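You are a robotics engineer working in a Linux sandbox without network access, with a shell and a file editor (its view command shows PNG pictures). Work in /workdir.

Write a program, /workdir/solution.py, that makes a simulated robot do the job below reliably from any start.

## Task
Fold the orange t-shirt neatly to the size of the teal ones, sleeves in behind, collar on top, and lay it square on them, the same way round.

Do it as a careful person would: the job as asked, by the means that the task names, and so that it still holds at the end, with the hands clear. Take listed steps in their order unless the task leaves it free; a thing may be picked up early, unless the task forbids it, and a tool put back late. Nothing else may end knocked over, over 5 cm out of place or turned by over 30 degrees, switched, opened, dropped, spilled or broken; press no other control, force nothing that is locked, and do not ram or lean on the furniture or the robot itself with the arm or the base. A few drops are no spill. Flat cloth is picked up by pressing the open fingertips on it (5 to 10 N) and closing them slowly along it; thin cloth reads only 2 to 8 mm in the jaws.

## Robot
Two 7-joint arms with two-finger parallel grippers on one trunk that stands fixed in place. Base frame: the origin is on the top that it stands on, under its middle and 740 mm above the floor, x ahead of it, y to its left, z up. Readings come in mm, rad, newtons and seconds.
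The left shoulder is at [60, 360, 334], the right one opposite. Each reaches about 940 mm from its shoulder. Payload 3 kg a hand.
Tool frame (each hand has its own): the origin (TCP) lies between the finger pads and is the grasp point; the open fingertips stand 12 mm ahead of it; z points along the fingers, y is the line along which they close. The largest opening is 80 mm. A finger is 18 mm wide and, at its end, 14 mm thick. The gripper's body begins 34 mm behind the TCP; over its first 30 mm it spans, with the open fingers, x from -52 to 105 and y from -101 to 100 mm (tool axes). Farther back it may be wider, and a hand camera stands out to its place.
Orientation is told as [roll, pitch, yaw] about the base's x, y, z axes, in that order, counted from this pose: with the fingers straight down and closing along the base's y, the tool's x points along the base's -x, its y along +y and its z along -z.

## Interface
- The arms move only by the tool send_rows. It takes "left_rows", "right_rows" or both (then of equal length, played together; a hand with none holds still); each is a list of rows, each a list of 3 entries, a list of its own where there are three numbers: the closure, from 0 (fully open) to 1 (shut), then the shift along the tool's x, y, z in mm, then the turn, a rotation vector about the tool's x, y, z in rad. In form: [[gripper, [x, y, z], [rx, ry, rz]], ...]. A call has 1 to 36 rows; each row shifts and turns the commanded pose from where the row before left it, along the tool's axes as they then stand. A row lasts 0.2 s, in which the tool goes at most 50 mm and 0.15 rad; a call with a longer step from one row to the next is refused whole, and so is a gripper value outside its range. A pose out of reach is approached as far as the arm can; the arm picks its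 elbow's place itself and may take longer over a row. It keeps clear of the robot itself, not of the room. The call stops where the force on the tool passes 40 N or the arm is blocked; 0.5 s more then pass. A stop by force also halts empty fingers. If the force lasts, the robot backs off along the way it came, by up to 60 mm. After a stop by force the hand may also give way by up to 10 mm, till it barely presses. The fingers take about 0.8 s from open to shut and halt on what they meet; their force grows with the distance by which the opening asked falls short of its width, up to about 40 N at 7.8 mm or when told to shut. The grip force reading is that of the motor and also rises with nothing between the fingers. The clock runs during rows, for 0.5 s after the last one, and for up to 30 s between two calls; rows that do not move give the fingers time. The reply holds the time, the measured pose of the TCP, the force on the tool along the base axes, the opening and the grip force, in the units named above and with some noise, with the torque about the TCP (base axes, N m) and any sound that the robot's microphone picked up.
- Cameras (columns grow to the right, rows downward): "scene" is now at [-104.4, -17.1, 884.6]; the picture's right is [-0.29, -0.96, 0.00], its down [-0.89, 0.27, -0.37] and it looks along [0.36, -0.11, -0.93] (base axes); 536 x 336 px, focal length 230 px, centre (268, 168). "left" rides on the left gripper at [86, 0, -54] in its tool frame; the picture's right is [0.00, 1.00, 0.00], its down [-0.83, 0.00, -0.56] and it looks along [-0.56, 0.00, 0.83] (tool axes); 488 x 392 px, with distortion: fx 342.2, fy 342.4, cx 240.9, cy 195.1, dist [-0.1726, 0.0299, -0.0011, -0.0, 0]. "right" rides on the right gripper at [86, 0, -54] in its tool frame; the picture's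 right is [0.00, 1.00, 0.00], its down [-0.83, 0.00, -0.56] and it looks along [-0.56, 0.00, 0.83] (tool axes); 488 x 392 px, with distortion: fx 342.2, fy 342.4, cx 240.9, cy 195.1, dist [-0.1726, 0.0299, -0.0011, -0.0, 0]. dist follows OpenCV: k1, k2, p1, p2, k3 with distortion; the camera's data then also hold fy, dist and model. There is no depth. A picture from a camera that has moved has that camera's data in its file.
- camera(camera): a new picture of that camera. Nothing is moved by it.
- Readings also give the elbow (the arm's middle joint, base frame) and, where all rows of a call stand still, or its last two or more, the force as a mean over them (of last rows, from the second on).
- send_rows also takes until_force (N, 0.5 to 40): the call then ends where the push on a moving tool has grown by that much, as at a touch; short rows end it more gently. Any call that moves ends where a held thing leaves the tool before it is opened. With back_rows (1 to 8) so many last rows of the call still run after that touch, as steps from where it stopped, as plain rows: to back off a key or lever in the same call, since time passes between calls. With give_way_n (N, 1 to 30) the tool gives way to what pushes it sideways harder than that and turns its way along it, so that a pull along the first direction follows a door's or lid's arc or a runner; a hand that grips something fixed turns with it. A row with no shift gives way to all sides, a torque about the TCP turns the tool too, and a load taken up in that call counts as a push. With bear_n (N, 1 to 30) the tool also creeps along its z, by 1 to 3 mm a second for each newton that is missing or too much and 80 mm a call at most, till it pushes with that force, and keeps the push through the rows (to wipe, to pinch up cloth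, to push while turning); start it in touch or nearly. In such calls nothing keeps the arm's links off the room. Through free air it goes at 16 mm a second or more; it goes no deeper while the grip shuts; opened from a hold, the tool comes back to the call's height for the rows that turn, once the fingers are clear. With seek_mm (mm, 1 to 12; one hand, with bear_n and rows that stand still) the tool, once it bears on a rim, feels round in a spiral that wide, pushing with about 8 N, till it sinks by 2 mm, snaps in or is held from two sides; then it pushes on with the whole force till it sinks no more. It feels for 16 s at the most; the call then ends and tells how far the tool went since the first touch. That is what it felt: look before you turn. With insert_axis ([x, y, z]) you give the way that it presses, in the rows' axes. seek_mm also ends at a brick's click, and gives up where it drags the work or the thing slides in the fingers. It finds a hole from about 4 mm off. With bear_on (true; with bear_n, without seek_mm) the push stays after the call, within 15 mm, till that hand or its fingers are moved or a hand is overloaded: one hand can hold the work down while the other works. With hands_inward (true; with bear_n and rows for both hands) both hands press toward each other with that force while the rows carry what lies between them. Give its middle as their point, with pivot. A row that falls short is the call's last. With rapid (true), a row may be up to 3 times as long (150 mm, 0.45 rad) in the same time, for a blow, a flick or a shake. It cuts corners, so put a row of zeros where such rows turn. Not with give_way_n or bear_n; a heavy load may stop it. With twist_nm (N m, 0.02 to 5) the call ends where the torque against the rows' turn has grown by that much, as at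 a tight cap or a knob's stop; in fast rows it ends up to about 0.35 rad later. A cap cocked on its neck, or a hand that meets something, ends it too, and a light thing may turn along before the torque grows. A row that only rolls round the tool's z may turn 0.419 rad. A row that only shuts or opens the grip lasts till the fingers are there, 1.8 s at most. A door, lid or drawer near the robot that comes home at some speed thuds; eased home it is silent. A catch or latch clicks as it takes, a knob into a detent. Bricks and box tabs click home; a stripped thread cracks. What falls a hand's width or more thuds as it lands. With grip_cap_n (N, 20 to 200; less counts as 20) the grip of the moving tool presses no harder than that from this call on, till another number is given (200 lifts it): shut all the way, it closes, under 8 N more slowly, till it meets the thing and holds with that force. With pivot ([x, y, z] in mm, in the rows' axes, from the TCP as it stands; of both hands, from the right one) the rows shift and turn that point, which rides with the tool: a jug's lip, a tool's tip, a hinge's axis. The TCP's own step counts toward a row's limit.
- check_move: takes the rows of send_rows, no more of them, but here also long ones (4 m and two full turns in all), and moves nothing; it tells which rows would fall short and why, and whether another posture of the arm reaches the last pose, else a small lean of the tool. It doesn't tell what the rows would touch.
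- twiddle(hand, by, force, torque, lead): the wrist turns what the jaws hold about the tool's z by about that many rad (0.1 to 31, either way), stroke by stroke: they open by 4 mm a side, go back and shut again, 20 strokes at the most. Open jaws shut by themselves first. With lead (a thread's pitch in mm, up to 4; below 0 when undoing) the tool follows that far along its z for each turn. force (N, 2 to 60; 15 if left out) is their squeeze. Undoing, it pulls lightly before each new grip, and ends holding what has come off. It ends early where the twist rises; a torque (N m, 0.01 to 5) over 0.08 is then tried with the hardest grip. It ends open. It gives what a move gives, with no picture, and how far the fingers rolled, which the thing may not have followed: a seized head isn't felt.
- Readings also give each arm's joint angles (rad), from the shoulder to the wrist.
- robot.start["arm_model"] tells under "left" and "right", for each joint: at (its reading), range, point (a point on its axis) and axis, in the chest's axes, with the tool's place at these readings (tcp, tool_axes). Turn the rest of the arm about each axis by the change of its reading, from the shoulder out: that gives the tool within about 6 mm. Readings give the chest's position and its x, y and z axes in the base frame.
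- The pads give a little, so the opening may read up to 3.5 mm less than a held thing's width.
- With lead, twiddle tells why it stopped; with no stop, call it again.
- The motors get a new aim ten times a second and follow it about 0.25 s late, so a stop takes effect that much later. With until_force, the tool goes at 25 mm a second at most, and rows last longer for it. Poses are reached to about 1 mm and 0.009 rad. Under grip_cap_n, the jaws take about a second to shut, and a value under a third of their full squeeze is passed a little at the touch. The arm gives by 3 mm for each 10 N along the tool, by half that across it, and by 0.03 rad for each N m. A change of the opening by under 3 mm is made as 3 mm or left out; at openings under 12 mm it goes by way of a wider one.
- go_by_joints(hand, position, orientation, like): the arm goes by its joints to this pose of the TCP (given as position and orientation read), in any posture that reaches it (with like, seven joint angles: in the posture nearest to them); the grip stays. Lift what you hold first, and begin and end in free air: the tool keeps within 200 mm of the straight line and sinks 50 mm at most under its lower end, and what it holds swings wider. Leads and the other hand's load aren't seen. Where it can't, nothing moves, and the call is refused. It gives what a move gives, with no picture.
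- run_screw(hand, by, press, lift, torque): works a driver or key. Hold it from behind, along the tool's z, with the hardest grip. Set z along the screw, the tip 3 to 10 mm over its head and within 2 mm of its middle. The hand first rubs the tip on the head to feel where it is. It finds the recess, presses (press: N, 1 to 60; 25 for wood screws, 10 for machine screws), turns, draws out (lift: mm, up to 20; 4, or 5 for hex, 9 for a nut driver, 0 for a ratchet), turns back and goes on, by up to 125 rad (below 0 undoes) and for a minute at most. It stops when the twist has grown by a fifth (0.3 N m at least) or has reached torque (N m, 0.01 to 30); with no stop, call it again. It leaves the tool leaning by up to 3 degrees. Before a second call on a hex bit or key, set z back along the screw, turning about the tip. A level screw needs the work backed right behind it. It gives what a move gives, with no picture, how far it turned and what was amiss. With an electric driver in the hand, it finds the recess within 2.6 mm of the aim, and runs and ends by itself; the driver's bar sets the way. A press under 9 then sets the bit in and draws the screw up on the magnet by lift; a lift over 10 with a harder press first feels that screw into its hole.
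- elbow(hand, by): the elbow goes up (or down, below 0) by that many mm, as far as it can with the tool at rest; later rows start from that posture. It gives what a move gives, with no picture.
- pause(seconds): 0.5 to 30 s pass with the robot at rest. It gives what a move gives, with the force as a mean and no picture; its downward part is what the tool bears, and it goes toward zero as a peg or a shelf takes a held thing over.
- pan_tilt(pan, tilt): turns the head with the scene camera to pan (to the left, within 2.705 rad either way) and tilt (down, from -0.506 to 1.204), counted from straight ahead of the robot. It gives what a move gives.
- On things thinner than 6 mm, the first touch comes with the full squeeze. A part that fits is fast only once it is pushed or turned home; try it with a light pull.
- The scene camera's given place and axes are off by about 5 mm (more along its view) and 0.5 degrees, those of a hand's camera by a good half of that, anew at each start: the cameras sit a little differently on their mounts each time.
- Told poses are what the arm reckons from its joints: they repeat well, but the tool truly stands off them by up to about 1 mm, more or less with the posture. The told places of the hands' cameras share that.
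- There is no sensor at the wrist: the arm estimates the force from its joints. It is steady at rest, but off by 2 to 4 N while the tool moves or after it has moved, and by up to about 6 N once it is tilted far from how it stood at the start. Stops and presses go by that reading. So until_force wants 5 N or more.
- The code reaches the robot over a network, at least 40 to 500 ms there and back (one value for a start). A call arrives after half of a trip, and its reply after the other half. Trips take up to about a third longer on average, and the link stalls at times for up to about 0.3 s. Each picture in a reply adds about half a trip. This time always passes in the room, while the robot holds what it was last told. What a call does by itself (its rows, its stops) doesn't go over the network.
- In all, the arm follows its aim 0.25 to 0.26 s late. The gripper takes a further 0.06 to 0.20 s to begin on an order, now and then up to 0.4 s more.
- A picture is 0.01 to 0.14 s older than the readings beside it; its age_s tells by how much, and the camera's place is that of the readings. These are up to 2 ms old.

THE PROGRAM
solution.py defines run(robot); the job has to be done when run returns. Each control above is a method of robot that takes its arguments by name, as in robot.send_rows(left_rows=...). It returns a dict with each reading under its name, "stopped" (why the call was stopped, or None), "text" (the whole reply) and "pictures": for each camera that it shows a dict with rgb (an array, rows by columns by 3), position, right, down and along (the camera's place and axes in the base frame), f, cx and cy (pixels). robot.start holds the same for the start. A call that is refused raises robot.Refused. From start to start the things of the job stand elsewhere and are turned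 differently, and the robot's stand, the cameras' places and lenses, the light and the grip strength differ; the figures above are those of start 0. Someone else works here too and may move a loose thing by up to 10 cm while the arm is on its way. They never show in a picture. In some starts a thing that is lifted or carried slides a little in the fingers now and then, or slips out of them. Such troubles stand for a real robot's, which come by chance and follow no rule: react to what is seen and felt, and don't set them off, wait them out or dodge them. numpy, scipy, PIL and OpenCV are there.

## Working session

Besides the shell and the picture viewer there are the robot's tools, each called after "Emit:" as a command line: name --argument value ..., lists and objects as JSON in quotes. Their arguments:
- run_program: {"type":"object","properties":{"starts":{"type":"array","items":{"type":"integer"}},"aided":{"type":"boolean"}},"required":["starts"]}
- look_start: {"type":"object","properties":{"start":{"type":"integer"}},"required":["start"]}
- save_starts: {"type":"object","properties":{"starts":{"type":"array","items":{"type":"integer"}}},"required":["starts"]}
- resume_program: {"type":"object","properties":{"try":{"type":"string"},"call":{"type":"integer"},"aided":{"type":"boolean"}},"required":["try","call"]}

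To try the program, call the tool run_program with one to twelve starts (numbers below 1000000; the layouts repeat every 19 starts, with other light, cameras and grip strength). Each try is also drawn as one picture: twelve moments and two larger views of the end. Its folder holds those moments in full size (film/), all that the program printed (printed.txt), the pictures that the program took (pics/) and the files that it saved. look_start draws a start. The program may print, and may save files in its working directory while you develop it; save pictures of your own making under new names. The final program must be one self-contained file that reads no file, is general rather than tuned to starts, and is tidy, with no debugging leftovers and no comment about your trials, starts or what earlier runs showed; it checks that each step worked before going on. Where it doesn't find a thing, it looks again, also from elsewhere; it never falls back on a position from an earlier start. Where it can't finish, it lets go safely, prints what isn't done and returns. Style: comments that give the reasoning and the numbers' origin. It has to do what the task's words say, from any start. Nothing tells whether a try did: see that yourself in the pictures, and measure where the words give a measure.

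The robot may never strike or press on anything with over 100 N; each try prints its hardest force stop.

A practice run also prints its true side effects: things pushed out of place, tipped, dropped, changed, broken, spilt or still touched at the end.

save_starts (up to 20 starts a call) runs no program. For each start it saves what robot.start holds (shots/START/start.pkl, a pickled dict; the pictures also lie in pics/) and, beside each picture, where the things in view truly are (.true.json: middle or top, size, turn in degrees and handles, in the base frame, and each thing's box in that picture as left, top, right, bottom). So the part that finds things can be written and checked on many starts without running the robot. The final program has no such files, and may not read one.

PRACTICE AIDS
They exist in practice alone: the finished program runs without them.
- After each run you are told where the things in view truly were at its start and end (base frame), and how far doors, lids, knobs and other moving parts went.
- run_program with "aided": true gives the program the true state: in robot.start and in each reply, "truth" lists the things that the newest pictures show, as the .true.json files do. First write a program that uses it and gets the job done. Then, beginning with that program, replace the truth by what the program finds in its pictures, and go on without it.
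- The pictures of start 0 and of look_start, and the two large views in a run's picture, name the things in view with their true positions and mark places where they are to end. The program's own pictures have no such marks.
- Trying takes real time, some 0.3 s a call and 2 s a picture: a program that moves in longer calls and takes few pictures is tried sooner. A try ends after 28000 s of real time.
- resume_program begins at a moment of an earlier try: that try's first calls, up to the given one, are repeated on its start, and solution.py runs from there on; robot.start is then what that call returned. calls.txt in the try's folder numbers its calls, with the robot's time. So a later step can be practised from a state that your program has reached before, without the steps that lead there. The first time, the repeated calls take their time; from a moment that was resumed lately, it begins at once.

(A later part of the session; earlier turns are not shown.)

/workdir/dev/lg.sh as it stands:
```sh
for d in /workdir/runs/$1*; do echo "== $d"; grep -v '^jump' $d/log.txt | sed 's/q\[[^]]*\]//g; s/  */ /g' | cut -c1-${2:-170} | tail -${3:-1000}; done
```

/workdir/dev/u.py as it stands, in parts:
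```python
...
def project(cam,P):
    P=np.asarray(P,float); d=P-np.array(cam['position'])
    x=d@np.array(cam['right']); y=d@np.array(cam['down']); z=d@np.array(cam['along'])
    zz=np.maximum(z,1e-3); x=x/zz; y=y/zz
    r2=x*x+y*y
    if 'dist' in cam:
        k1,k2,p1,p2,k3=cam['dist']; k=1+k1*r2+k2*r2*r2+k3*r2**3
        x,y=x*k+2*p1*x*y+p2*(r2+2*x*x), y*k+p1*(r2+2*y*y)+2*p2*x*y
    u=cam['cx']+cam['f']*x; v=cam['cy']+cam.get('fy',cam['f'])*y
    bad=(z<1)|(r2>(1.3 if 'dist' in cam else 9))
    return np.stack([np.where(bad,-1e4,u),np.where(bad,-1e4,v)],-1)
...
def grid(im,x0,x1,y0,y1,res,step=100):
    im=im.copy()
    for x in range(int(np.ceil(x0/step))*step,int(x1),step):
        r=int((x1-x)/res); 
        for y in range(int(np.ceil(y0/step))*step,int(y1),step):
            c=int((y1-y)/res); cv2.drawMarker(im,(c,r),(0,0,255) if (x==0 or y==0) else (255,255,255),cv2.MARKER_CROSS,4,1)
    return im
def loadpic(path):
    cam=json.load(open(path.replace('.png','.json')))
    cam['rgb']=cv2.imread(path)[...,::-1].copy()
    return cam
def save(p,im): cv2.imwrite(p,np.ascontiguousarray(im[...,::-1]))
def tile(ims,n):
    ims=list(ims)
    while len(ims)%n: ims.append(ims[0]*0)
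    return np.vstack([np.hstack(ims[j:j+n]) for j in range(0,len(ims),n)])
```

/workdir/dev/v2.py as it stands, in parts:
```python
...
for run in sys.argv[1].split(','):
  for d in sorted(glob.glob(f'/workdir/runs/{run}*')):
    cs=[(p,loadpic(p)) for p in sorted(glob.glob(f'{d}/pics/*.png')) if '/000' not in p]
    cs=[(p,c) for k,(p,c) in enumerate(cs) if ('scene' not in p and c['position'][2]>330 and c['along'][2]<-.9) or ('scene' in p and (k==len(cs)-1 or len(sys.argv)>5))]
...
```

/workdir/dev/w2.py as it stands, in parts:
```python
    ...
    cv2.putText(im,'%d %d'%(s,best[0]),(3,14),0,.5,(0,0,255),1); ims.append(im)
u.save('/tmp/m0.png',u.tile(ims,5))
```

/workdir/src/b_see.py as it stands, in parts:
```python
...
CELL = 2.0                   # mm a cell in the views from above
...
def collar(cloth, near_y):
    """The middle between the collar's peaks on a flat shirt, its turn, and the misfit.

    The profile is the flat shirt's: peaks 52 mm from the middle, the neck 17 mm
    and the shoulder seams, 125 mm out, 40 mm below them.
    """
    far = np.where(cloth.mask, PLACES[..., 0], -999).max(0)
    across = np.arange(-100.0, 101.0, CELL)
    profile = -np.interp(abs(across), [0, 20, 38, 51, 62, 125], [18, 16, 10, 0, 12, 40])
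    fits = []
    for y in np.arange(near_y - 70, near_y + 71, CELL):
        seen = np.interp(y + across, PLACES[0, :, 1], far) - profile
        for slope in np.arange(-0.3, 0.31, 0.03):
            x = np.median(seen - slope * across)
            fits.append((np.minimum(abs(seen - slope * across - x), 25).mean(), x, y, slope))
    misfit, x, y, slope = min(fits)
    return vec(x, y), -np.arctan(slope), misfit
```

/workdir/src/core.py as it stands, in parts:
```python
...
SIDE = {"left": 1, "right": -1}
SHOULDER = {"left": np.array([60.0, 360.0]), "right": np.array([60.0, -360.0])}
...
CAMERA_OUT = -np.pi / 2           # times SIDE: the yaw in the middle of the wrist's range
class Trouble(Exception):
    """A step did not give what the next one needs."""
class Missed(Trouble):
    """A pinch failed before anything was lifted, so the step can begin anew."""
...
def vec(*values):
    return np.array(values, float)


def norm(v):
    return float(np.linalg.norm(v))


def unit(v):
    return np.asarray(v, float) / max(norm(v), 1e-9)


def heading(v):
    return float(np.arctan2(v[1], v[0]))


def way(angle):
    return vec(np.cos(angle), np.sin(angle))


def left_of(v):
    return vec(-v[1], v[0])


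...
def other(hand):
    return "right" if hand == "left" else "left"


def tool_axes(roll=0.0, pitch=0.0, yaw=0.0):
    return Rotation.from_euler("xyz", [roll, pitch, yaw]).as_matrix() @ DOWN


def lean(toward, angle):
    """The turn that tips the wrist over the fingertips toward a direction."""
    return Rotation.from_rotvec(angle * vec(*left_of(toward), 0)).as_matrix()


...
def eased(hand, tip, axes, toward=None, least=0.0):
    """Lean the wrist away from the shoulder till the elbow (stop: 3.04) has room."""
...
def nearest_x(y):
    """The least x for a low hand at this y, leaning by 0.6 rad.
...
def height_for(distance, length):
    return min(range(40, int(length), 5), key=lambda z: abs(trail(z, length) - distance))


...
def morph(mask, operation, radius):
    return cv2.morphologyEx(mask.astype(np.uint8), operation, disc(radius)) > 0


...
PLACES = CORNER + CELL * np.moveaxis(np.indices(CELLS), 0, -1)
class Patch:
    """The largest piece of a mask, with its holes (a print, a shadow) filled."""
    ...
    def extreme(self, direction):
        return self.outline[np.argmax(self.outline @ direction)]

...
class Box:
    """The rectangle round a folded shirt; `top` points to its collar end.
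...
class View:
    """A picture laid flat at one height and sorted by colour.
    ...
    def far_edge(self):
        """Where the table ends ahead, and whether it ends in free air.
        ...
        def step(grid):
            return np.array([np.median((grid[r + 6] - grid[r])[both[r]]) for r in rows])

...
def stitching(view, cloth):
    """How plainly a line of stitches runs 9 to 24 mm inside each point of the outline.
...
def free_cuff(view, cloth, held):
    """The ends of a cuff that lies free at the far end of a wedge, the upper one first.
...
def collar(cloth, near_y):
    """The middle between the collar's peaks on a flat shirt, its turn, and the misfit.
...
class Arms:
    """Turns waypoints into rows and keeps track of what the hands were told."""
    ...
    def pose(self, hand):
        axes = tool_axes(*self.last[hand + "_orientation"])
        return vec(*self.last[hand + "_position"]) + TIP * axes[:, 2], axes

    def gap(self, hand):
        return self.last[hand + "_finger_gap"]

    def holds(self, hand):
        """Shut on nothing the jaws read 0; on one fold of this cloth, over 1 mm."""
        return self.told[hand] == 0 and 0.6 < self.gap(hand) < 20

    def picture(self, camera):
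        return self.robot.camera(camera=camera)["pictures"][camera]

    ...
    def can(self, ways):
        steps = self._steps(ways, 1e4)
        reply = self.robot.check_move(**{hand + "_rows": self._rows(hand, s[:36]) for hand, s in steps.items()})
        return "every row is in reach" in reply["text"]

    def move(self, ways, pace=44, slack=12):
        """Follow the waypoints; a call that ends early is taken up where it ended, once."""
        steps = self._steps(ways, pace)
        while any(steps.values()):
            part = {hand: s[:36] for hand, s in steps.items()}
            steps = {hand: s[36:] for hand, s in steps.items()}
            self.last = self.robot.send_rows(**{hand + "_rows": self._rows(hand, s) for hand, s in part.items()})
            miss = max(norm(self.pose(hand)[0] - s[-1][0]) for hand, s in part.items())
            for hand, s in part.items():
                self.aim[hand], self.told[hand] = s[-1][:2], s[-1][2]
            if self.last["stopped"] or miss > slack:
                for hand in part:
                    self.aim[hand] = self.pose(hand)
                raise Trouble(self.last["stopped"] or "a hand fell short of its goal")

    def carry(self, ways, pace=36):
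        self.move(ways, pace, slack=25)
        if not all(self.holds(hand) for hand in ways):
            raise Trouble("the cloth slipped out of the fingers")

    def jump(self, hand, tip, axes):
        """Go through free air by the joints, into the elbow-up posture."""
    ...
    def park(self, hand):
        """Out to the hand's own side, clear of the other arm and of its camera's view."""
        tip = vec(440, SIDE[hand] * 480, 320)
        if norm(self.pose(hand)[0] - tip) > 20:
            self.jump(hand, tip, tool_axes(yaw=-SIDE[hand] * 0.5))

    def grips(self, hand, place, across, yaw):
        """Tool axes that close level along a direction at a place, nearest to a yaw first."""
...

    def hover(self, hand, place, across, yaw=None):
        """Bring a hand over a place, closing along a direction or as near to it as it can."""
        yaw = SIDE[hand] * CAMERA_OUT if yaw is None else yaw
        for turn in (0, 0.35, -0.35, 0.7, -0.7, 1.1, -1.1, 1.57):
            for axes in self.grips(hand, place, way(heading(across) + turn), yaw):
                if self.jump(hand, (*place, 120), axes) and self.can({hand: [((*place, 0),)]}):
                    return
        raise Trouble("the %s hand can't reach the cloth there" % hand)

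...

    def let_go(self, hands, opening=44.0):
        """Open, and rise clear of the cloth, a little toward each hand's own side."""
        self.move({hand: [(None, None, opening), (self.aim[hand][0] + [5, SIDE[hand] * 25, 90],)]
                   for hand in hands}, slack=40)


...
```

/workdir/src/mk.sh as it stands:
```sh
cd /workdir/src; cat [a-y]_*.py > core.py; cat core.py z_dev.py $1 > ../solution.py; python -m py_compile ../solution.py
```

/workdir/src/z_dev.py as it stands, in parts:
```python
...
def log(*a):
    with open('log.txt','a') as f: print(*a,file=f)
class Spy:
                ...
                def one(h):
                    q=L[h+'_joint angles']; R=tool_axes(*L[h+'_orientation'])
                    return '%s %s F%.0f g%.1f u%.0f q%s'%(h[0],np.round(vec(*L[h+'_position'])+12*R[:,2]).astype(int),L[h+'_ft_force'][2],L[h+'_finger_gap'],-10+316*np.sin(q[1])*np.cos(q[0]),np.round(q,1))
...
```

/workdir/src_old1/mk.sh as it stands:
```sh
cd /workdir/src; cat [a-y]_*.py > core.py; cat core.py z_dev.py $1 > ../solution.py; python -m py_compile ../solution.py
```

```bash
cd /workdir/src; python - <<'E'
s=open('c_arms.py').read()
s=s.replace('"""Follow the waypoints; a call that ends early is taken up where it ended, once."""','"""Follow the waypoints of one hand or both, at `pace` mm a row."""')
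a=s.index('    def hover('); b=s.index('    def let_go(')
s=s[:a]+'''    def hover(self, hand, place, across, yaw=None, turns=(0, 0.35, -0.35, 0.7, -0.7, 1.1, -1.1, 1.57)):
        """Bring a hand over a place, closing along a direction or as near to it as it can."""
        yaw = SIDE[hand] * CAMERA_OUT if yaw is None else yaw
        for turn in turns:
            for axes in self.grips(hand, place, way(heading(across) + turn), yaw):
                if self.jump(hand, (*place, 130), axes) and self.can({hand: [((*place, 0),)]}):
                    return
        raise Trouble("the %s hand can't reach the cloth there" % hand)

    def yielding(self, ways):
        """A move in touch with the cloth, where a stop by force does no harm."""
        try:
            self.move(ways)
        except Trouble:
            pass

    def press(self, places, opening, floor=0.0):
        """From above: set the open fingertips on the cloth with 5 to 10 N.

        The arm gives 3 mm for 10 N, so a goal level with the table presses about
        right; where the force has not risen the hand goes a little deeper.
        """
        level = {hand: floor + 1 + 9 * abs(self.aim[hand][1][2, 0]) + opening / 2 * abs(self.aim[hand][1][2, 1])
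                 for hand in places}
        self.move({hand: [((*p, level[hand] + 50), None, opening), ((*p, level[hand] + 14),)]
                   for hand, p in places.items()})
        free = {hand: self.last[hand + "_ft_force"][2] for hand in places}
        self.yielding({hand: [((*p, level[hand]), None, None, 3), (None,)] for hand, p in places.items()})
        for _ in range(2):
            light = {hand: self.last[hand + "_ft_force"][2] - free[hand] < 3 for hand in places}
            if any(light.values()) and not self.last["stopped"]:
                self.yielding({hand: [(self.aim[hand][0] - [0, 0, 2 * light[hand]],), (None,)] for hand in places})

    def shut(self, hands):
        for _ in range(3):  # a stop by force halts the fingers, so they are told again
            self.yielding({hand: [(None, None, 0.0)] for hand in hands})
            if max(self.gap(hand) for hand in hands) < 16:
                break
        if not all(self.holds(hand) for hand in hands):
            raise Missed("a pinch came up empty")

    def pinch(self, places, opening):
        self.press(places, opening)
        self.shut(places)

'''+s[b:]
s=s.replace('''        self.move({hand: [(None, None, opening), (self.aim[hand][0] + [5, SIDE[hand] * 25, 90],)]
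                   for hand in hands}, slack=40)''','''        self.yielding({hand: [(None, None, opening)] for hand in hands})
        self.move({hand: [(self.aim[hand][0] + [10, SIDE[hand] * 20, 90], None, opening)] for hand in hands}, slack=40)''')
open('c_arms.py','w').write(s)
E
cat > d_spread.py <<'E'
# ------------------------------------------------------------- the table

# The flat shirt, as its pictures measure it: from the collar to the hem, across
# the body, and between the places where two hands pinch its cuffs.
LENGTH, WIDTH, CUFF_SPAN = 450.0, 320.0, 430.0
PILE_TOP = 42.0  # two shirts of 21 mm
AHEAD = vec(1, 0)


class Table:
    """What is known of the place of work, and the ways to look at it."""

    def __init__(self, arms):
        self.arms = arms
        self.edge, self.free_edge = 480.0, False
        self.pile = None
        self.lane = 0.0  # y of the line along which the shirt is laid out

    def view_from(self, hand, x, y, z, height=3.0):
        """Look straight down from a hand; a pitch of 0.59 undoes its camera's slant."""
        arms = self.arms
        if not arms.holds(other(hand)):
            arms.park(other(hand))
        # The camera then stands 105 mm short of the fingertips, toward the shoulder.
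        swing = heading(vec(x, y) - SHOULDER[hand])
        yaw = swing if SIDE[hand] * swing > 0 else 0.0
        out = max(norm(vec(x, y) + 105 * way(yaw) - SHOULDER[hand]), 340)
        tip = vec(*(SHOULDER[hand] + out * unit(vec(x, y) + 105 * way(yaw) - SHOULDER[hand])), z)
        if norm(arms.pose(hand)[0] - tip) > 30:
            arms.jump(hand, tip, tool_axes(pitch=0.59, yaw=yaw))
        return View(arms.picture(hand), height)

    def cloth_in(self, view):
        return Patch(view.orange & (PLACES[..., 0] > -120) & (PLACES[..., 0] < self.edge + 40))

    def look(self, hand, y=None, height=3.0):
        """A view of the whole lane, and the shirt in it."""
        view = self.view_from(hand, max(self.edge - 175, 215), self.lane if y is None else y, 440, height)
        cloth = self.cloth_in(view)
        if cloth.area < 8000:
            raise Trouble("the shirt is not where it was laid")
        return view, cloth

    def find_shirt(self):
        """Search the table, then look from right above, where a heap's height doesn't shift its outline."""
        for hand, y in (("right", 0), ("right", -250), ("left", 300), ("left", 560)):
            cloth = self.cloth_in(self.view_from(hand, 270, y, 440))
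            if cloth.area > 8000:
                hand = "right" if cloth.middle[1] < 230 else "left"
                view = self.view_from(hand, max(cloth.middle[0], 195), cloth.middle[1], 380 + 60 * (cloth.area > 45000))
                return view, self.cloth_in(view)
        raise Trouble("the orange shirt is nowhere to be seen")

    def find_pile(self):
        """Search from where it was last seen, until a view from above shows all of it."""
        tries = [vec(300, 430), vec(180, 600), vec(280, 100), vec(250, -200), vec(300, -430)]
        if self.pile:
            tries.insert(0, self.pile.middle)
        for place in tries:
            for _ in range(2):
                view = self.view_from("left" if place[1] > 60 else "right", *place, 400, PILE_TOP - 10)
                teal = Patch(view.teal)
                if teal.area < 4000:
                    break
                whole = view.seen[morph(teal.mask, cv2.MORPH_DILATE, 6)].all()
                if whole and teal.area > 27000 and norm(teal.middle - place) < 130:
                    self.pile = Box(teal)
                    return
                place = teal.middle
        raise Trouble("the teal shirts are nowhere to be seen")

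    def clear_of_pile(self, distance):
        """The y nearest to the robot's middle that keeps this distance from the pile."""
        side = np.sign(self.pile.middle[1])
        return float(side * np.clip((side * self.pile.corners()[:, 1]).min() - distance, -110, 0))

    def survey(self):
        """Find the pile, the table's far edge, and a lane with room for the sleeves."""
        self.arms.robot.pan_tilt(pan=0.0, tilt=1.15)
        self.find_pile()
        self.lane = self.clear_of_pile(262)
        view = self.view_from("right", 290, self.lane, 440, 0)
        self.edge, self.free_edge = View(self.arms.picture("scene"), 0).far_edge()
        closer, free = view.far_edge()  # the head's camera errs by up to 25 mm
        self.edge = closer if free and abs(closer - self.edge) < 45 else self.edge - 20
        if not self.free_edge:
            self.edge -= 100  # the gripper's body has to stay off the wall

    def check_unmoved(self, hand, cloth, place):
        """The hovering hand has to see the cloth around a place as it was seen before."""
        view = View(self.arms.picture(hand))
        near = view.seen & (np.linalg.norm(PLACES - place, axis=-1) < 50) & (view.light > np.log(45))
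        near &= ~morph(cloth.mask, cv2.MORPH_GRADIENT, 10)
        if near.sum() > 100 and np.mean(view.orange[near] != cloth.mask[near]) > 0.3:
            raise Missed("the shirt has been moved")


def again(arms, step, *values):
    """Do a step that begins with a look; after a missed pinch, let go and do it anew."""
    for _ in range(2):
        try:
            return step(*values)
        except Missed:
            arms.let_go([hand for hand in SIDE if arms.aim[hand][0][2] < 100])
    return step(*values)


def side_by_side(arms, points, middle, roll=0.0):
    """Waypoints (x, half span, z, least lean) for two hands that close along x.

    Their cameras point outward; `roll` parts the wrists over a narrow span.
    """
    ways = {hand: [] for hand in SIDE}
    last = {hand: arms.aim[hand][0] for hand in SIDE}
    for x, half, z, *least in points:
        goal = {hand: vec(x, middle + side * half, z) for hand, side in SIDE.items()}
        count = int(np.ceil(max(max(norm(goal[h] - last[h]) for h in SIDE), 1) / 108))
        for hand, side in SIDE.items():
            upright = lean(vec(0, side), roll) @ tool_axes(yaw=side * CAMERA_OUT)
            for part in np.arange(1, count + 1) / count:
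                tip = last[hand] + (goal[hand] - last[hand]) * part
                ways[hand].append((tip, eased(hand, tip, upright, AHEAD, *least)))
        last = goal
    return ways


# ------------------------------------------------- from a heap to a flat shirt

class Spreading:
    """Cuff, other cuff, hem: each hold shows the corners for the next one."""

    def __init__(self, arms, table):
        self.arms, self.table = arms, table

    def run(self):
        self.take_cuffs()
        self.lay_by_cuffs()
        self.lay_by_hem(again(self.arms, self.take_hem))

    def take(self, hand, cloth, place, across, opening):
        self.arms.hover(hand, place, across)
        self.table.check_unmoved(hand, cloth, place)
        self.arms.pinch({hand: place}, opening)

    def take_corner(self, cloth, corner):
        """Pinch across the last 23 mm of a corner, so that no other layer comes along."""
        inward = cloth.inward(corner, 30)
        self.take("right", cloth, corner + 14 * inward, left_of(inward), 32)

    def take_loose_corner(self):
        """The corner of a heap that is most likely a cuff's or the hem's: far out and stitched."""
        view, cloth = self.table.find_shirt()
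        corners = cloth.corners()
        if not len(corners):
            corners = np.arange(len(cloth.outline))
        stitched = ndimage.maximum_filter1d(stitching(view, cloth), 29, mode="wrap")[corners]
        score = np.linalg.norm(cloth.outline[corners] - cloth.middle, axis=1) + 250 * np.minimum(stitched, 0.05)
        self.take_corner(cloth, cloth.outline[corners[np.argmax(score)]])

    def draw_out(self, twist):
        """Hang the shirt from the right hand and drag it out along the table into a wedge."""
        arms, table = self.arms, self.table
        x, lane = min(table.edge - 140, 330), max(table.lane, -70)
        start, end = vec(x, lane + 120, 500), vec(340, lane - 300, 60)
        top = vec(max(x, 300), lane + 70, 570)  # from a cuff to the far hem corner is 535 mm
        points = [(tip, eased("right", tip, tool_axes(yaw=np.pi / 2 + twist)))
                  for tip in (top, start, (start + end) / 2, end)]
        arms.carry({"right": [(arms.aim["right"][0] + [0, 0, 110],), points[0], (None, None, None, 3)] + points[1:]}, 42)
        return end[:2]

    def take_cuffs(self):
        """Get the cuffs so that the shirt's front will face away from the robot.

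        That is so if the wedge shows its front with the collar near, or its back
        with the collar far. A free cuff more than 490 mm off means that the hand
        has a corner of the hem. Else the hand changes to the wedge's far end.
        """
        arms, twist = self.arms, 0.0
        again(arms, self.take_loose_corner)
        for _ in range(6):
            held = self.draw_out(twist)
            view, cloth = self.table.look("left", held[1] + 340)
            cuff, kite = free_cuff(view, cloth, held), view.kite(cloth)
            if cuff is not None and norm(cuff[0] - held) < 490 and (cuff[0, 0] < cuff[1, 0]) == (kite is not None):
                inward = cloth.inward(cuff[0])
                try:
                    return self.take("left", cloth, cuff[0] + 17 * inward, inward, 36)
                except Missed:
                    arms.let_go(["left"])
                    arms.park("left")
                    continue
            arms.park("left")
            if cuff is None and kite is not None and not twist:
                # The sleeve has rolled under: turn the print toward the wedge's middle.
                twist = 0.7 * np.sign(kite[0] - cloth.middle[0])
                continue
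            twist = 0.0
            farthest = cloth.outline[np.argmax(np.linalg.norm(cloth.outline - held, axis=1))]
            arms.let_go(["right"])
            self.take_corner(cloth, farthest if cuff is None else cuff[0])
        raise Trouble("no second sleeve shows")

    def inward_path(self, half, length, goal):
        """Waypoints that drag a hanging cloth in till its end lies at x = goal.

        Over a free edge the end is first dipped and drawn up over it, so that it
        trails; short of a wall it is set down where it hangs.
        """
        table = self.table
        near = max(nearest_x(abs(table.lane) + half) + 30, 185)
        taut = (near, half, height_for(goal - near, length))
        if not table.free_edge:
            return [(goal, half, length - 10), (goal - 60, half, height_for(60, length) - 10), taut]
        low = max(taut[2], length - 170)
        return [(table.edge + 60, half, length - 100), (table.edge - 40, half, low - 30), taut]

    def lay_by_cuffs(self):
        """Stretch the shirt between its cuffs and lay it down with its hem flat near the far edge."""
        arms, table = self.arms, self.table
        half, out = CUFF_SPAN / 2, table.edge + (60 if table.free_edge else -30)
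        arms.carry(side_by_side(arms, [(min(out, 400), half - 25, 330), (out - 40, half, 430), (out, half, 400)],
                                table.lane), 42)
        path = self.inward_path(half, 310, table.edge - 35)  # the hem hangs 310 mm under the cuffs
        x = nearest_x(abs(table.lane) + 100) + 20
        arms.carry(side_by_side(arms, path + [(x + 35, 130, path[-1][2] * 0.7), (x, 100, 50)], table.lane))
        arms.let_go(SIDE)

    def take_hem(self):
        arms, table = self.arms, self.table
        _, cloth = table.look("right")
        corners = {hand: cloth.extreme(unit((1.3, side))) for hand, side in SIDE.items()}
        hem = corners["left"] - corners["right"]
        line = np.linspace(corners["right"], corners["left"], 30)
        stray = np.linalg.norm(line[:, None] - cloth.outline[None], axis=-1).min(1).max()
        if abs(norm(hem) - WIDTH) > 75 or stray > 35 or abs(hem[0]) > 110:
            raise Trouble("the hem does not lie open")
        inward = {hand: cloth.inward(corner) for hand, corner in corners.items()}
        places = {hand: corners[hand] + 19 * inward[hand] for hand in SIDE}
        for hand in ("right", "left"):
            arms.hover(hand, places[hand], inward[hand])
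        table.check_unmoved("left", cloth, places["left"])
        arms.pinch(places, 36)
        return min(norm(places["left"] - places["right"]) / 2 + 4, WIDTH / 2 - 12)

    def lay_by_hem(self, half):
        """Hang the shirt from its hem and lay it on its front, collar and sleeves flat and far.

        The table is shorter than the shirt, so the hem's end is let down in loose
        folds near the robot; the last hang will shake these out.
        """
        arms, table = self.arms, self.table
        out, goal, length = table.edge + (60 if table.free_edge else -20), table.edge - 15, LENGTH - 10
        x = min(out, 430)
        arms.carry(side_by_side(arms, [(x, half, 120), (x, half, 510), (out, half, 500)], table.lane), 42)
        path = self.inward_path(half, length, goal)
        if table.free_edge:  # drawn low and far over the edge, the sleeves open out
            path[:2] = [(out, half, 200), (out - 90, half, 70), (max(out - 200, 270), half, 70)]
        x = nearest_x(abs(table.lane) + 120) + 10
        arms.carry(side_by_side(arms, path + [(x, 120, height_for(goal - x, length)), (x, 120, 55)], table.lane))
        arms.let_go(SIDE, 36.0)


E
cat > e_fold.py <<'E'
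# ----------------------------------------------------------------- folding

class Folding:
    """The shirt lies on its front, collar far: sleeves in, then collar over hem."""

    def __init__(self, arms, table):
        self.arms, self.table = arms, table
        self.neck = None

    def run(self):
        self.check_flat()
        for side in (-1, 1):
            again(self.arms, self.fold_sleeve, side)
        self.fold_over(again(self.arms, self.take_shoulders))

    def check_flat(self):
        view, cloth = self.table.look("right")
        self.neck, self.turn, misfit = collar(cloth, self.table.lane)
        log('collar', self.neck, self.turn, misfit, view.kite(cloth))
        self.cloth = cloth
        if misfit > 4.5:
            raise Trouble("the collar does not lie flat")

    def upper_part(self, cloth, first, last):
        """The outline between two distances from the collar: as it lies, and down and across."""
        offset = cloth.outline - self.neck
        down, across = -offset @ way(self.turn), offset @ left_of(way(self.turn))
        part = (down > first) & (down < last)
        return cloth.outline[part], down[part], across[part]

    def fold_sleeve(self, side):
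        """The far arm, which has room to lean, turns a sleeve over the back like a page."""
        arms, hand, cloth = self.arms, "left" if side < 0 else "right", self.cloth
        outline, down, across = self.upper_part(cloth, 95, 135)
        inward = -side * left_of(way(self.turn))
        if (side * across).max() < 150:
            raise Trouble("a sleeve lies under the shirt")
        place = outline[np.argmax(side * across)] + 20 * inward
        radius = (side * across).max() - 20 - 80
        arms.park(other(hand))
        arms.hover(hand, place, inward, 0.0)
        self.table.check_unmoved(hand, cloth, place)
        arms.pinch({hand: place}, 44)
        axes, arc = arms.aim[hand][1], []
        for part in np.linspace(0, 1, 7)[1:]:
            angle, r = part * (np.pi - np.arcsin(38 / (radius - 12))), radius - 12 * part
            arc.append(((*(place + (radius - r * np.cos(angle)) * inward), 3 + r * np.sin(angle)),
                        lean(inward, 0.6 * part) @ axes))
        arms.carry({hand: arc}, 35)
        end = arms.aim[hand][0]
        arms.move({hand: [(None, None, 36.0), (end + [*(25 * inward), 25],), (end + [*(35 * inward), 90], axes)]})

    def take_shoulders(self):
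        """Straddle the shoulder line just inside each crease, deep enough to catch the flap."""
        arms, table = self.arms, self.table
        _, cloth = table.look("right", height=8)
        _, _, across = self.upper_part(cloth, 35, 90)
        creases = {hand: np.median(side * across[side * across > 0]) for hand, side in SIDE.items()}
        log('creases', creases)
        ahead = way(self.turn)
        places = {hand: self.neck - 25 * ahead + side * (creases[hand] - 14) * left_of(ahead)
                  for hand, side in SIDE.items()}
        half = norm(places["left"] - places["right"]) / 2
        self.roll = float(np.clip((82 - half) / 70, 0, 0.3))
        axes = {hand: lean(vec(0, side), self.roll) @ tool_axes(yaw=side * CAMERA_OUT) for hand, side in SIDE.items()}
        for hand in ("right", "left"):
            arms.jump(hand, (*(places[hand] + [0, SIDE[hand] * 70]), 170), axes[hand])
        table.check_unmoved("left", cloth, places["left"])
        arms.move({hand: [((*places[hand], 90), axes[hand])] for hand in SIDE})
        arms.pinch(places, 58)
        return half

    def fold_over(self, half):
        """Hang the strip, so that its flaps fall shut; lay the hem down near, and the collar on it."""
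        arms, table = self.arms, self.table
        middle = table.clear_of_pile(185)
        hem = max(min(table.edge - 205, max(table.edge - 240, 265)), 135)
        x = arms.aim["left"][0][0]

        def path(points):
            return side_by_side(arms, [(hem + x, half, z, tilt) for x, z, tilt in points], middle, self.roll)

        arms.carry(side_by_side(arms, [(x - 5, half, 60), ((x + hem) / 2 + 20, half, 250)], self.neck[1], self.roll))
        arms.carry(path([(50, 450, 0), (0, 445, 0), (0, 440, 0)]))
        out = min(290, table.edge + (150 if table.free_edge else 0) - hem)
        arms.carry(path([(10, 410, 0), (70, 350, 0), (200, 240, 0), (out, 450 - out, 0)]), 30)
        arms.carry(path([(230, 185, 0), (150, 170, -0.1), (80, 130, -0.3), (30, 75, -0.5), (5, 32, -0.5)]), 30)
        arms.yielding({hand: [(None, None, 30.0)] for hand in SIDE})
        arms.yielding({hand: [(arms.aim[hand][0] + [-20, 0, 0], None, 30.0)] for hand in SIDE})
        arms.move({hand: [(arms.aim[hand][0] + [0, side * 25, 90], lean(vec(0, side), self.roll) @ tool_axes(yaw=side * CAMERA_OUT))]
                   for hand, side in SIDE.items()}, slack=60)


E
cat > t1.py <<'E'
def run(robot):
    a=Arms(Spy(robot)); t=Table(a); s=Spreading(a,t); f=Folding(a,t)
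    try:
        t.survey(); log('edge',t.edge,t.free_edge,t.lane,t.pile.middle)
        s.take_cuffs(); log('== cuffs')
        s.lay_by_cuffs(); log('== hem')
        s.lay_by_hem(again(a,s.take_hem)); log('== flat')
        f.run(); log('== packet')
        _,c=t.look('right',height=10); b=Box(c,-AHEAD); log('box',b.middle,b.length,b.width,b.fill,heading(b.side))
    except Trouble as e:
        log('TROUBLE',e); a.picture('scene')
E
sh mk.sh t1.py; python - <<'E'
import sys; sys.path.insert(0,'.')
from core import *
for y in (100,120,148,205,215,253,320): print(y,round(nearest_x(y)))
for E in (335,396,447,496):
    class T: edge=E; lane=0; free_edge=True
    s=Spreading(None,T); print(E,np.round(s.inward_path(215,310,E-35)).tolist(),np.round(s.inward_path(148,440,E-15)).tolist(),height_for(E-15-125,440))
E
```

```text
100 115
120 115
148 134
205 181
215 187
253 206
320 223
335 [[395.0, 215.0, 210.0], [295.0, 215.0, 230.0], [217.0, 215.0, 260.0]] [[395, 148, 340], [295, 148, 325], [185, 148, 355]] 310
396 [[456.0, 215.0, 210.0], [356.0, 215.0, 185.0], [217.0, 215.0, 215.0]] [[456, 148, 340], [356, 148, 280], [185, 148, 310]] 255
447 [[507.0, 215.0, 210.0], [407.0, 215.0, 135.0], [217.0, 215.0, 165.0]] [[507, 148, 340], [407, 148, 240], [185, 148, 265]] 210
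496 [[556.0, 215.0, 210.0], [456.0, 215.0, 110.0], [217.0, 215.0, 115.0]] [[556, 148, 340], [456, 148, 240], [185, 148, 220]] 155
```

```bash
cd /workdir/src; python - <<'E'
s=open('b_see.py').read()
s=s.replace("across = np.arange(-100.0, 101.0, CELL)","across = np.arange(-76.0, 77.0, CELL)")
open('b_see.py','w').write(s)
s=open('e_fold.py').read()
a=s.index('    def run('); b=s.index('    def upper_part(')
s=s[:a]+'''    def run(self):
        for side in (-1, 1):
            again(self.arms, self.fold_sleeve, side)
        self.fold_over(again(self.arms, self.take_shoulders))

    def measure(self):
        view, cloth = self.table.look("right")
        self.neck, self.turn, misfit = collar(cloth, self.table.lane)
        log('collar', self.neck, self.turn, misfit, view.kite(cloth))
        if misfit > 6:
            raise Trouble("the collar does not lie flat")
        return cloth

'''+s[b:]
s=s.replace('''"left" if side < 0 else "right", self.cloth''','''"left" if side < 0 else "right", self.measure()''')
s=s.replace('''        _, cloth = table.look("right", height=8)
''','''        cloth = self.measure()
''')
s=s.replace('''        arms.park(other(hand))
        arms.hover(hand, place, inward, 0.0)''','''        log('sleeve', side, (side * across).max(), place)
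        arms.park(other(hand))
        arms.hover(hand, place, inward, 0.0)''')
open('e_fold.py','w').write(s)
E
sh mk.sh t1.py
```

```text
(no output)
```

Emit:
run_program --starts '[0,1,6,13,14,18]' --aided true

```text
start 0: the program ran to its end; ended at 221 s after 96 calls; force stops 0; side effects: none; picture: runs/049_start0/film.png
truly, at the start (base frame, mm): orange t-shirt middle [232.0, -69.0, 22.0], its own corners (two of the hem, then the upper outer ends) [[279.0, -39.0, 3.0], [229.0, -75.0, 2.0], [191.0, -12.0, 1.0], [291.0, -177.0, 2.0]], the middle of its top edge [191.0, -110.0, 2.0], 22% lying open
truly, at the end (base frame, mm): orange t-shirt middle [346.0, -14.0, 17.0], its own corners (two of the hem, then the upper outer ends) [[243.0, -60.0, 11.0], [230.0, 34.0, 8.0], [369.0, -37.0, 4.0], [337.0, 23.0, 27.0]], the middle of its top edge [233.0, 2.0, 14.0], 24% lying open; folded teal t-shirt middle [290.0, 264.0, 31.0], turned 88.0 degrees; folded teal t-shirt middle [280.0, 263.0, 10.0], turned 85.0 degrees

start 1: the program ran to its end; ended at 212 s after 93 calls; force stops 0; side effects: none; picture: runs/049_start1/film.png
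truly, at the start (base frame, mm): orange t-shirt middle [226.0, 44.0, 22.0], its own corners (two of the hem, then the upper outer ends) [[281.0, 49.0, 3.0], [220.0, 40.0, 2.0], [216.0, 114.0, 1.0], [228.0, -79.0, 2.0]], the middle of its top edge [171.0, 27.0, 2.0], 22% lying open; folded teal t-shirt middle [289.0, 472.0, 31.0], turned 93.0 degrees; folded teal t-shirt middle [278.0, 466.0, 10.0], turned 91.0 degrees
truly, at the end (base frame, mm): orange t-shirt middle [343.0, 5.0, 15.0], its own corners (two of the hem, then the upper outer ends) [[250.0, -10.0, 10.0], [263.0, 128.0, 11.0], [333.0, -13.0, 11.0], [298.0, 53.0, 16.0]], the middle of its top edge [230.0, -27.0, 10.0], 27% lying open; folded teal t-shirt middle [289.0, 472.0, 31.0], turned 93.0 degrees; folded teal t-shirt middle [278.0, 466.0, 10.0], turned 91.0 degrees

start 6: the program ran to its end; ended at 148 s after 72 calls; force stops 0; side effects: kite tee is still touched; picture: runs/049_start6/film.png
truly, at the start (base frame, mm): orange t-shirt middle [199.0, 16.0, 22.0], its own corners (two of the hem, then the upper outer ends) [[239.0, 54.0, 3.0], [197.0, 9.0, 2.0], [148.0, 64.0, 1.0], [278.0, -79.0, 2.0]], the middle of its top edge [167.0, -32.0, 2.0], 22% lying open; folded teal t-shirt middle [290.0, 408.0, 31.0], turned 101.0 degrees; folded teal t-shirt middle [279.0, 396.0, 10.0], turned 98.0 degrees
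truly, at the end (base frame, mm): orange t-shirt middle [363.0, -123.0, 17.0], its own corners (two of the hem, then the upper outer ends) [[349.0, -176.0, 2.0], [378.0, -21.0, 2.0], [333.0, 83.0, 1.0], [318.0, -328.0, 11.0]], the middle of its top edge [339.0, -104.0, 11.0], 33% lying open; folded teal t-shirt middle [279.0, 396.0, 10.0], turned 98.0 degrees; folded teal t-shirt middle [290.0, 408.0, 31.0], turned 101.0 degrees

start 13: the program ran to its end; ended at 161 s after 86 calls; force stops 0; side effects: none; picture: runs/049_start13/film.png
truly, at the start (base frame, mm): orange t-shirt middle [288.0, 42.0, 22.0], its own corners (two of the hem, then the upper outer ends) [[326.0, 82.0, 3.0], [286.0, 35.0, 2.0], [234.0, 87.0, 1.0], [371.0, -49.0, 2.0]], the middle of its top edge [258.0, -8.0, 2.0], 22% lying open; folded teal t-shirt middle [300.0, 484.0, 31.0], turned 68.0 degrees; folded teal t-shirt middle [290.0, 480.0, 10.0], turned 66.0 degrees
truly, at the end (base frame, mm): orange t-shirt middle [242.0, 5.0, 10.0], its own corners (two of the hem, then the upper outer ends) [[130.0, 197.0, 7.0], [180.0, 99.0, 7.0], [100.0, -133.0, 10.0], [464.0, 97.0, 8.0]], the middle of its top edge [340.0, -135.0, 2.0], 63% lying open; folded teal t-shirt middle [300.0, 484.0, 31.0], turned 68.0 degrees; folded teal t-shirt middle [290.0, 480.0, 10.0], turned 66.0 degrees

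start 14: the program ran to its end; ended at 129 s after 61 calls; force stops 0; side effects: kite tee is still touched; picture: runs/049_start14/film.png
truly, at the start (base frame, mm): orange t-shirt middle [107.0, 114.0, 22.0], its own corners (two of the hem, then the upper outer ends) [[154.0, 144.0, 3.0], [104.0, 108.0, 2.0], [66.0, 171.0, 1.0], [166.0, 6.0, 2.0]], the middle of its top edge [66.0, 73.0, 2.0], 22% lying open; folded teal t-shirt middle [71.0, 583.0, 10.0], turned 68.0 degrees
truly, at the end (base frame, mm): orange t-shirt middle [125.0, 23.0, 33.0], its own corners (two of the hem, then the upper outer ends) [[112.0, 5.0, 24.0], [126.0, 84.0, 30.0], [157.0, 170.0, 1.0], [127.0, -7.0, 116.0]], the middle of its top edge [229.0, 8.0, 13.0], 27% lying open

start 18: the program ran to its end; ended at 169 s after 88 calls; force stops 0; side effects: kite tee is still touched; picture: runs/049_start18/film.png
truly, at the start (base frame, mm): orange t-shirt middle [159.0, 45.0, 22.0], its own corners (two of the hem, then the upper outer ends) [[207.0, 73.0, 3.0], [156.0, 39.0, 2.0], [120.0, 103.0, 1.0], [214.0, -65.0, 2.0]], the middle of its top edge [117.0, 5.0, 2.0], 22% lying open; folded teal t-shirt middle [286.0, 403.0, 31.0], turned 92.0 degrees; folded teal t-shirt middle [276.0, 398.0, 10.0], turned 89.0 degrees
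truly, at the end (base frame, mm): orange t-shirt middle [333.0, -164.0, 18.0], its own corners (two of the hem, then the upper outer ends) [[334.0, -6.0, 9.0], [336.0, -69.0, 1.0], [286.0, -42.0, 22.0], [355.0, -192.0, 41.0]], the middle of its top edge [315.0, -244.0, 31.0], 29% lying open; folded teal t-shirt middle [286.0, 403.0, 31.0], turned 92.0 degrees; folded teal t-shirt middle [276.0, 398.0, 10.0], turned 89.0 degrees
```

```bash
cd /workdir/dev; for s in 0 1 6 13 14 18; do echo "== $s"; grep -E '^(==|TROUBLE|edge|collar|sleeve|creases|box|REFUSED|CANT)|stopped|short' ../runs/049_start$s/log.txt | sed 's/q\[[^]]*\]//g; s/  */ /g' | cut -c1-260; done
cat > v3.py <<'E'
import sys,glob,os
from u import *
# v3.py RUN first n [res] [box]: per start a row of the high hand looks that show orange
first=int(sys.argv[2]); n=int(sys.argv[3]); res=float(sys.argv[4]) if len(sys.argv)>4 else 2.2
box=[float(v) for v in sys.argv[5].split(',')] if len(sys.argv)>5 else (50,520,-340,280)
ims=[]
for run in sys.argv[1].split(','):
 for d in sorted(glob.glob(f'/workdir/runs/{run}*'),key=lambda d:int(d.split('start')[-1])):
  row=[]
  for p in sorted(glob.glob(f'{d}/pics/*.png')):
    if '/000' in p or 'scene' in p: continue
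    c=loadpic(p)
    if c['position'][2]<330 or c['along'][2]>-.9: continue
    im=grid(top(c,*box,res,5),*box,res); cv2.putText(im,d.split('/')[-1].replace('_start','/')+':'+p.split('/')[-1][:5],(3,14),0,.45,(0,0,255),1); row.append(im)
  z=row[0]*0 if row else None
  row=row[first:][:n]
  if z is not None: ims+=row+[z]*(n-len(row))
save('/tmp/m0.png',tile(ims,n if n>2 else 3 if n==1 else 4))
E
python v3.py 049 3 6
```

```text
== 0
edge 496.0 True -92.48176047934948 [292.43517345 262.83275382]
== cuffs
== hem
== flat
collar [ 412.77977798 -112.48176048] -0.029991004856877595 3.752299014117198 None
sleeve -1 208.17358206594753 [ 311.85821109 -297.71235461]
collar [ 414.31333333 -122.48176048] -0.029991004856877595 3.5395954683234563 None
sleeve 1 246.52009151055057 [309.61616983 107.28115705]
collar [ 416.89460316 -108.48176048] -0.029991004856877595 5.88784471191587 None
creases {'left': np.float64(63.03634222714752), 'right': np.float64(84.07880381661593)}
== packet
box [334.97745872 -19.83562968] 210.91624152491698 180.68532944401875 0.9179870374202446 1.5082631987113233
== 1
edge 494.0 True 0.0 [294.62219302 473.05607052]
== cuffs
== hem
== flat
collar [449.84615385 2. ] 2.7755575615628914e-16 2.0271042089223936 None
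sleeve -1 213.89111604399216 [ 354.15242659 -191.89111604]
collar [455.33333333 -6. ] 2.7755575615628914e-16 4.565424474515385 None
sleeve 1 241.93900129960244 [339.21536622 215.9390013 ]
collar [456.76444444 6. ] 0.0599281551212081 4.686984530620896 None
creases {'left': np.float64(79.86969251280992), 'right': np.float64(56.04692186581986)}
== packet
box [331.39889544 27.26014713] 220.82577866252348 210.04981320696461 0.8383850741207618 1.5594838833155351
== 6
edge 442.0 True 0.0 [294.58141251 404.22051993]
TROUBLE no second sleeve shows
== 13
edge 487.0 True 0.0 [298.63630366 479.5147047 ]
== cuffs
== hem
TROUBLE the hem does not lie open
== 14
edge 396.0 True 0.0 [ 82.40403564 580.53795974]
== cuffs
== hem
== flat
collar [249.72444444 70. ] 0.23554498072086338 3.374760996579177 None
sleeve -1 228.25359774506532 [ 167.05936121 -164.00695569]
send t=128.5 r=1890 l [129 -4 118] F1 g4.8 u-38 left hand out of reach, approached as far as the arm can: row 9 (row 9: the arm would meet the robot's body; short by 28.0 mm and 0.052 rad)
TROUBLE a hand fell short of its goal
== 18
edge 444.0 True 0.0 [287.70722565 399.03297147]
TROUBLE no second sleeve shows
```

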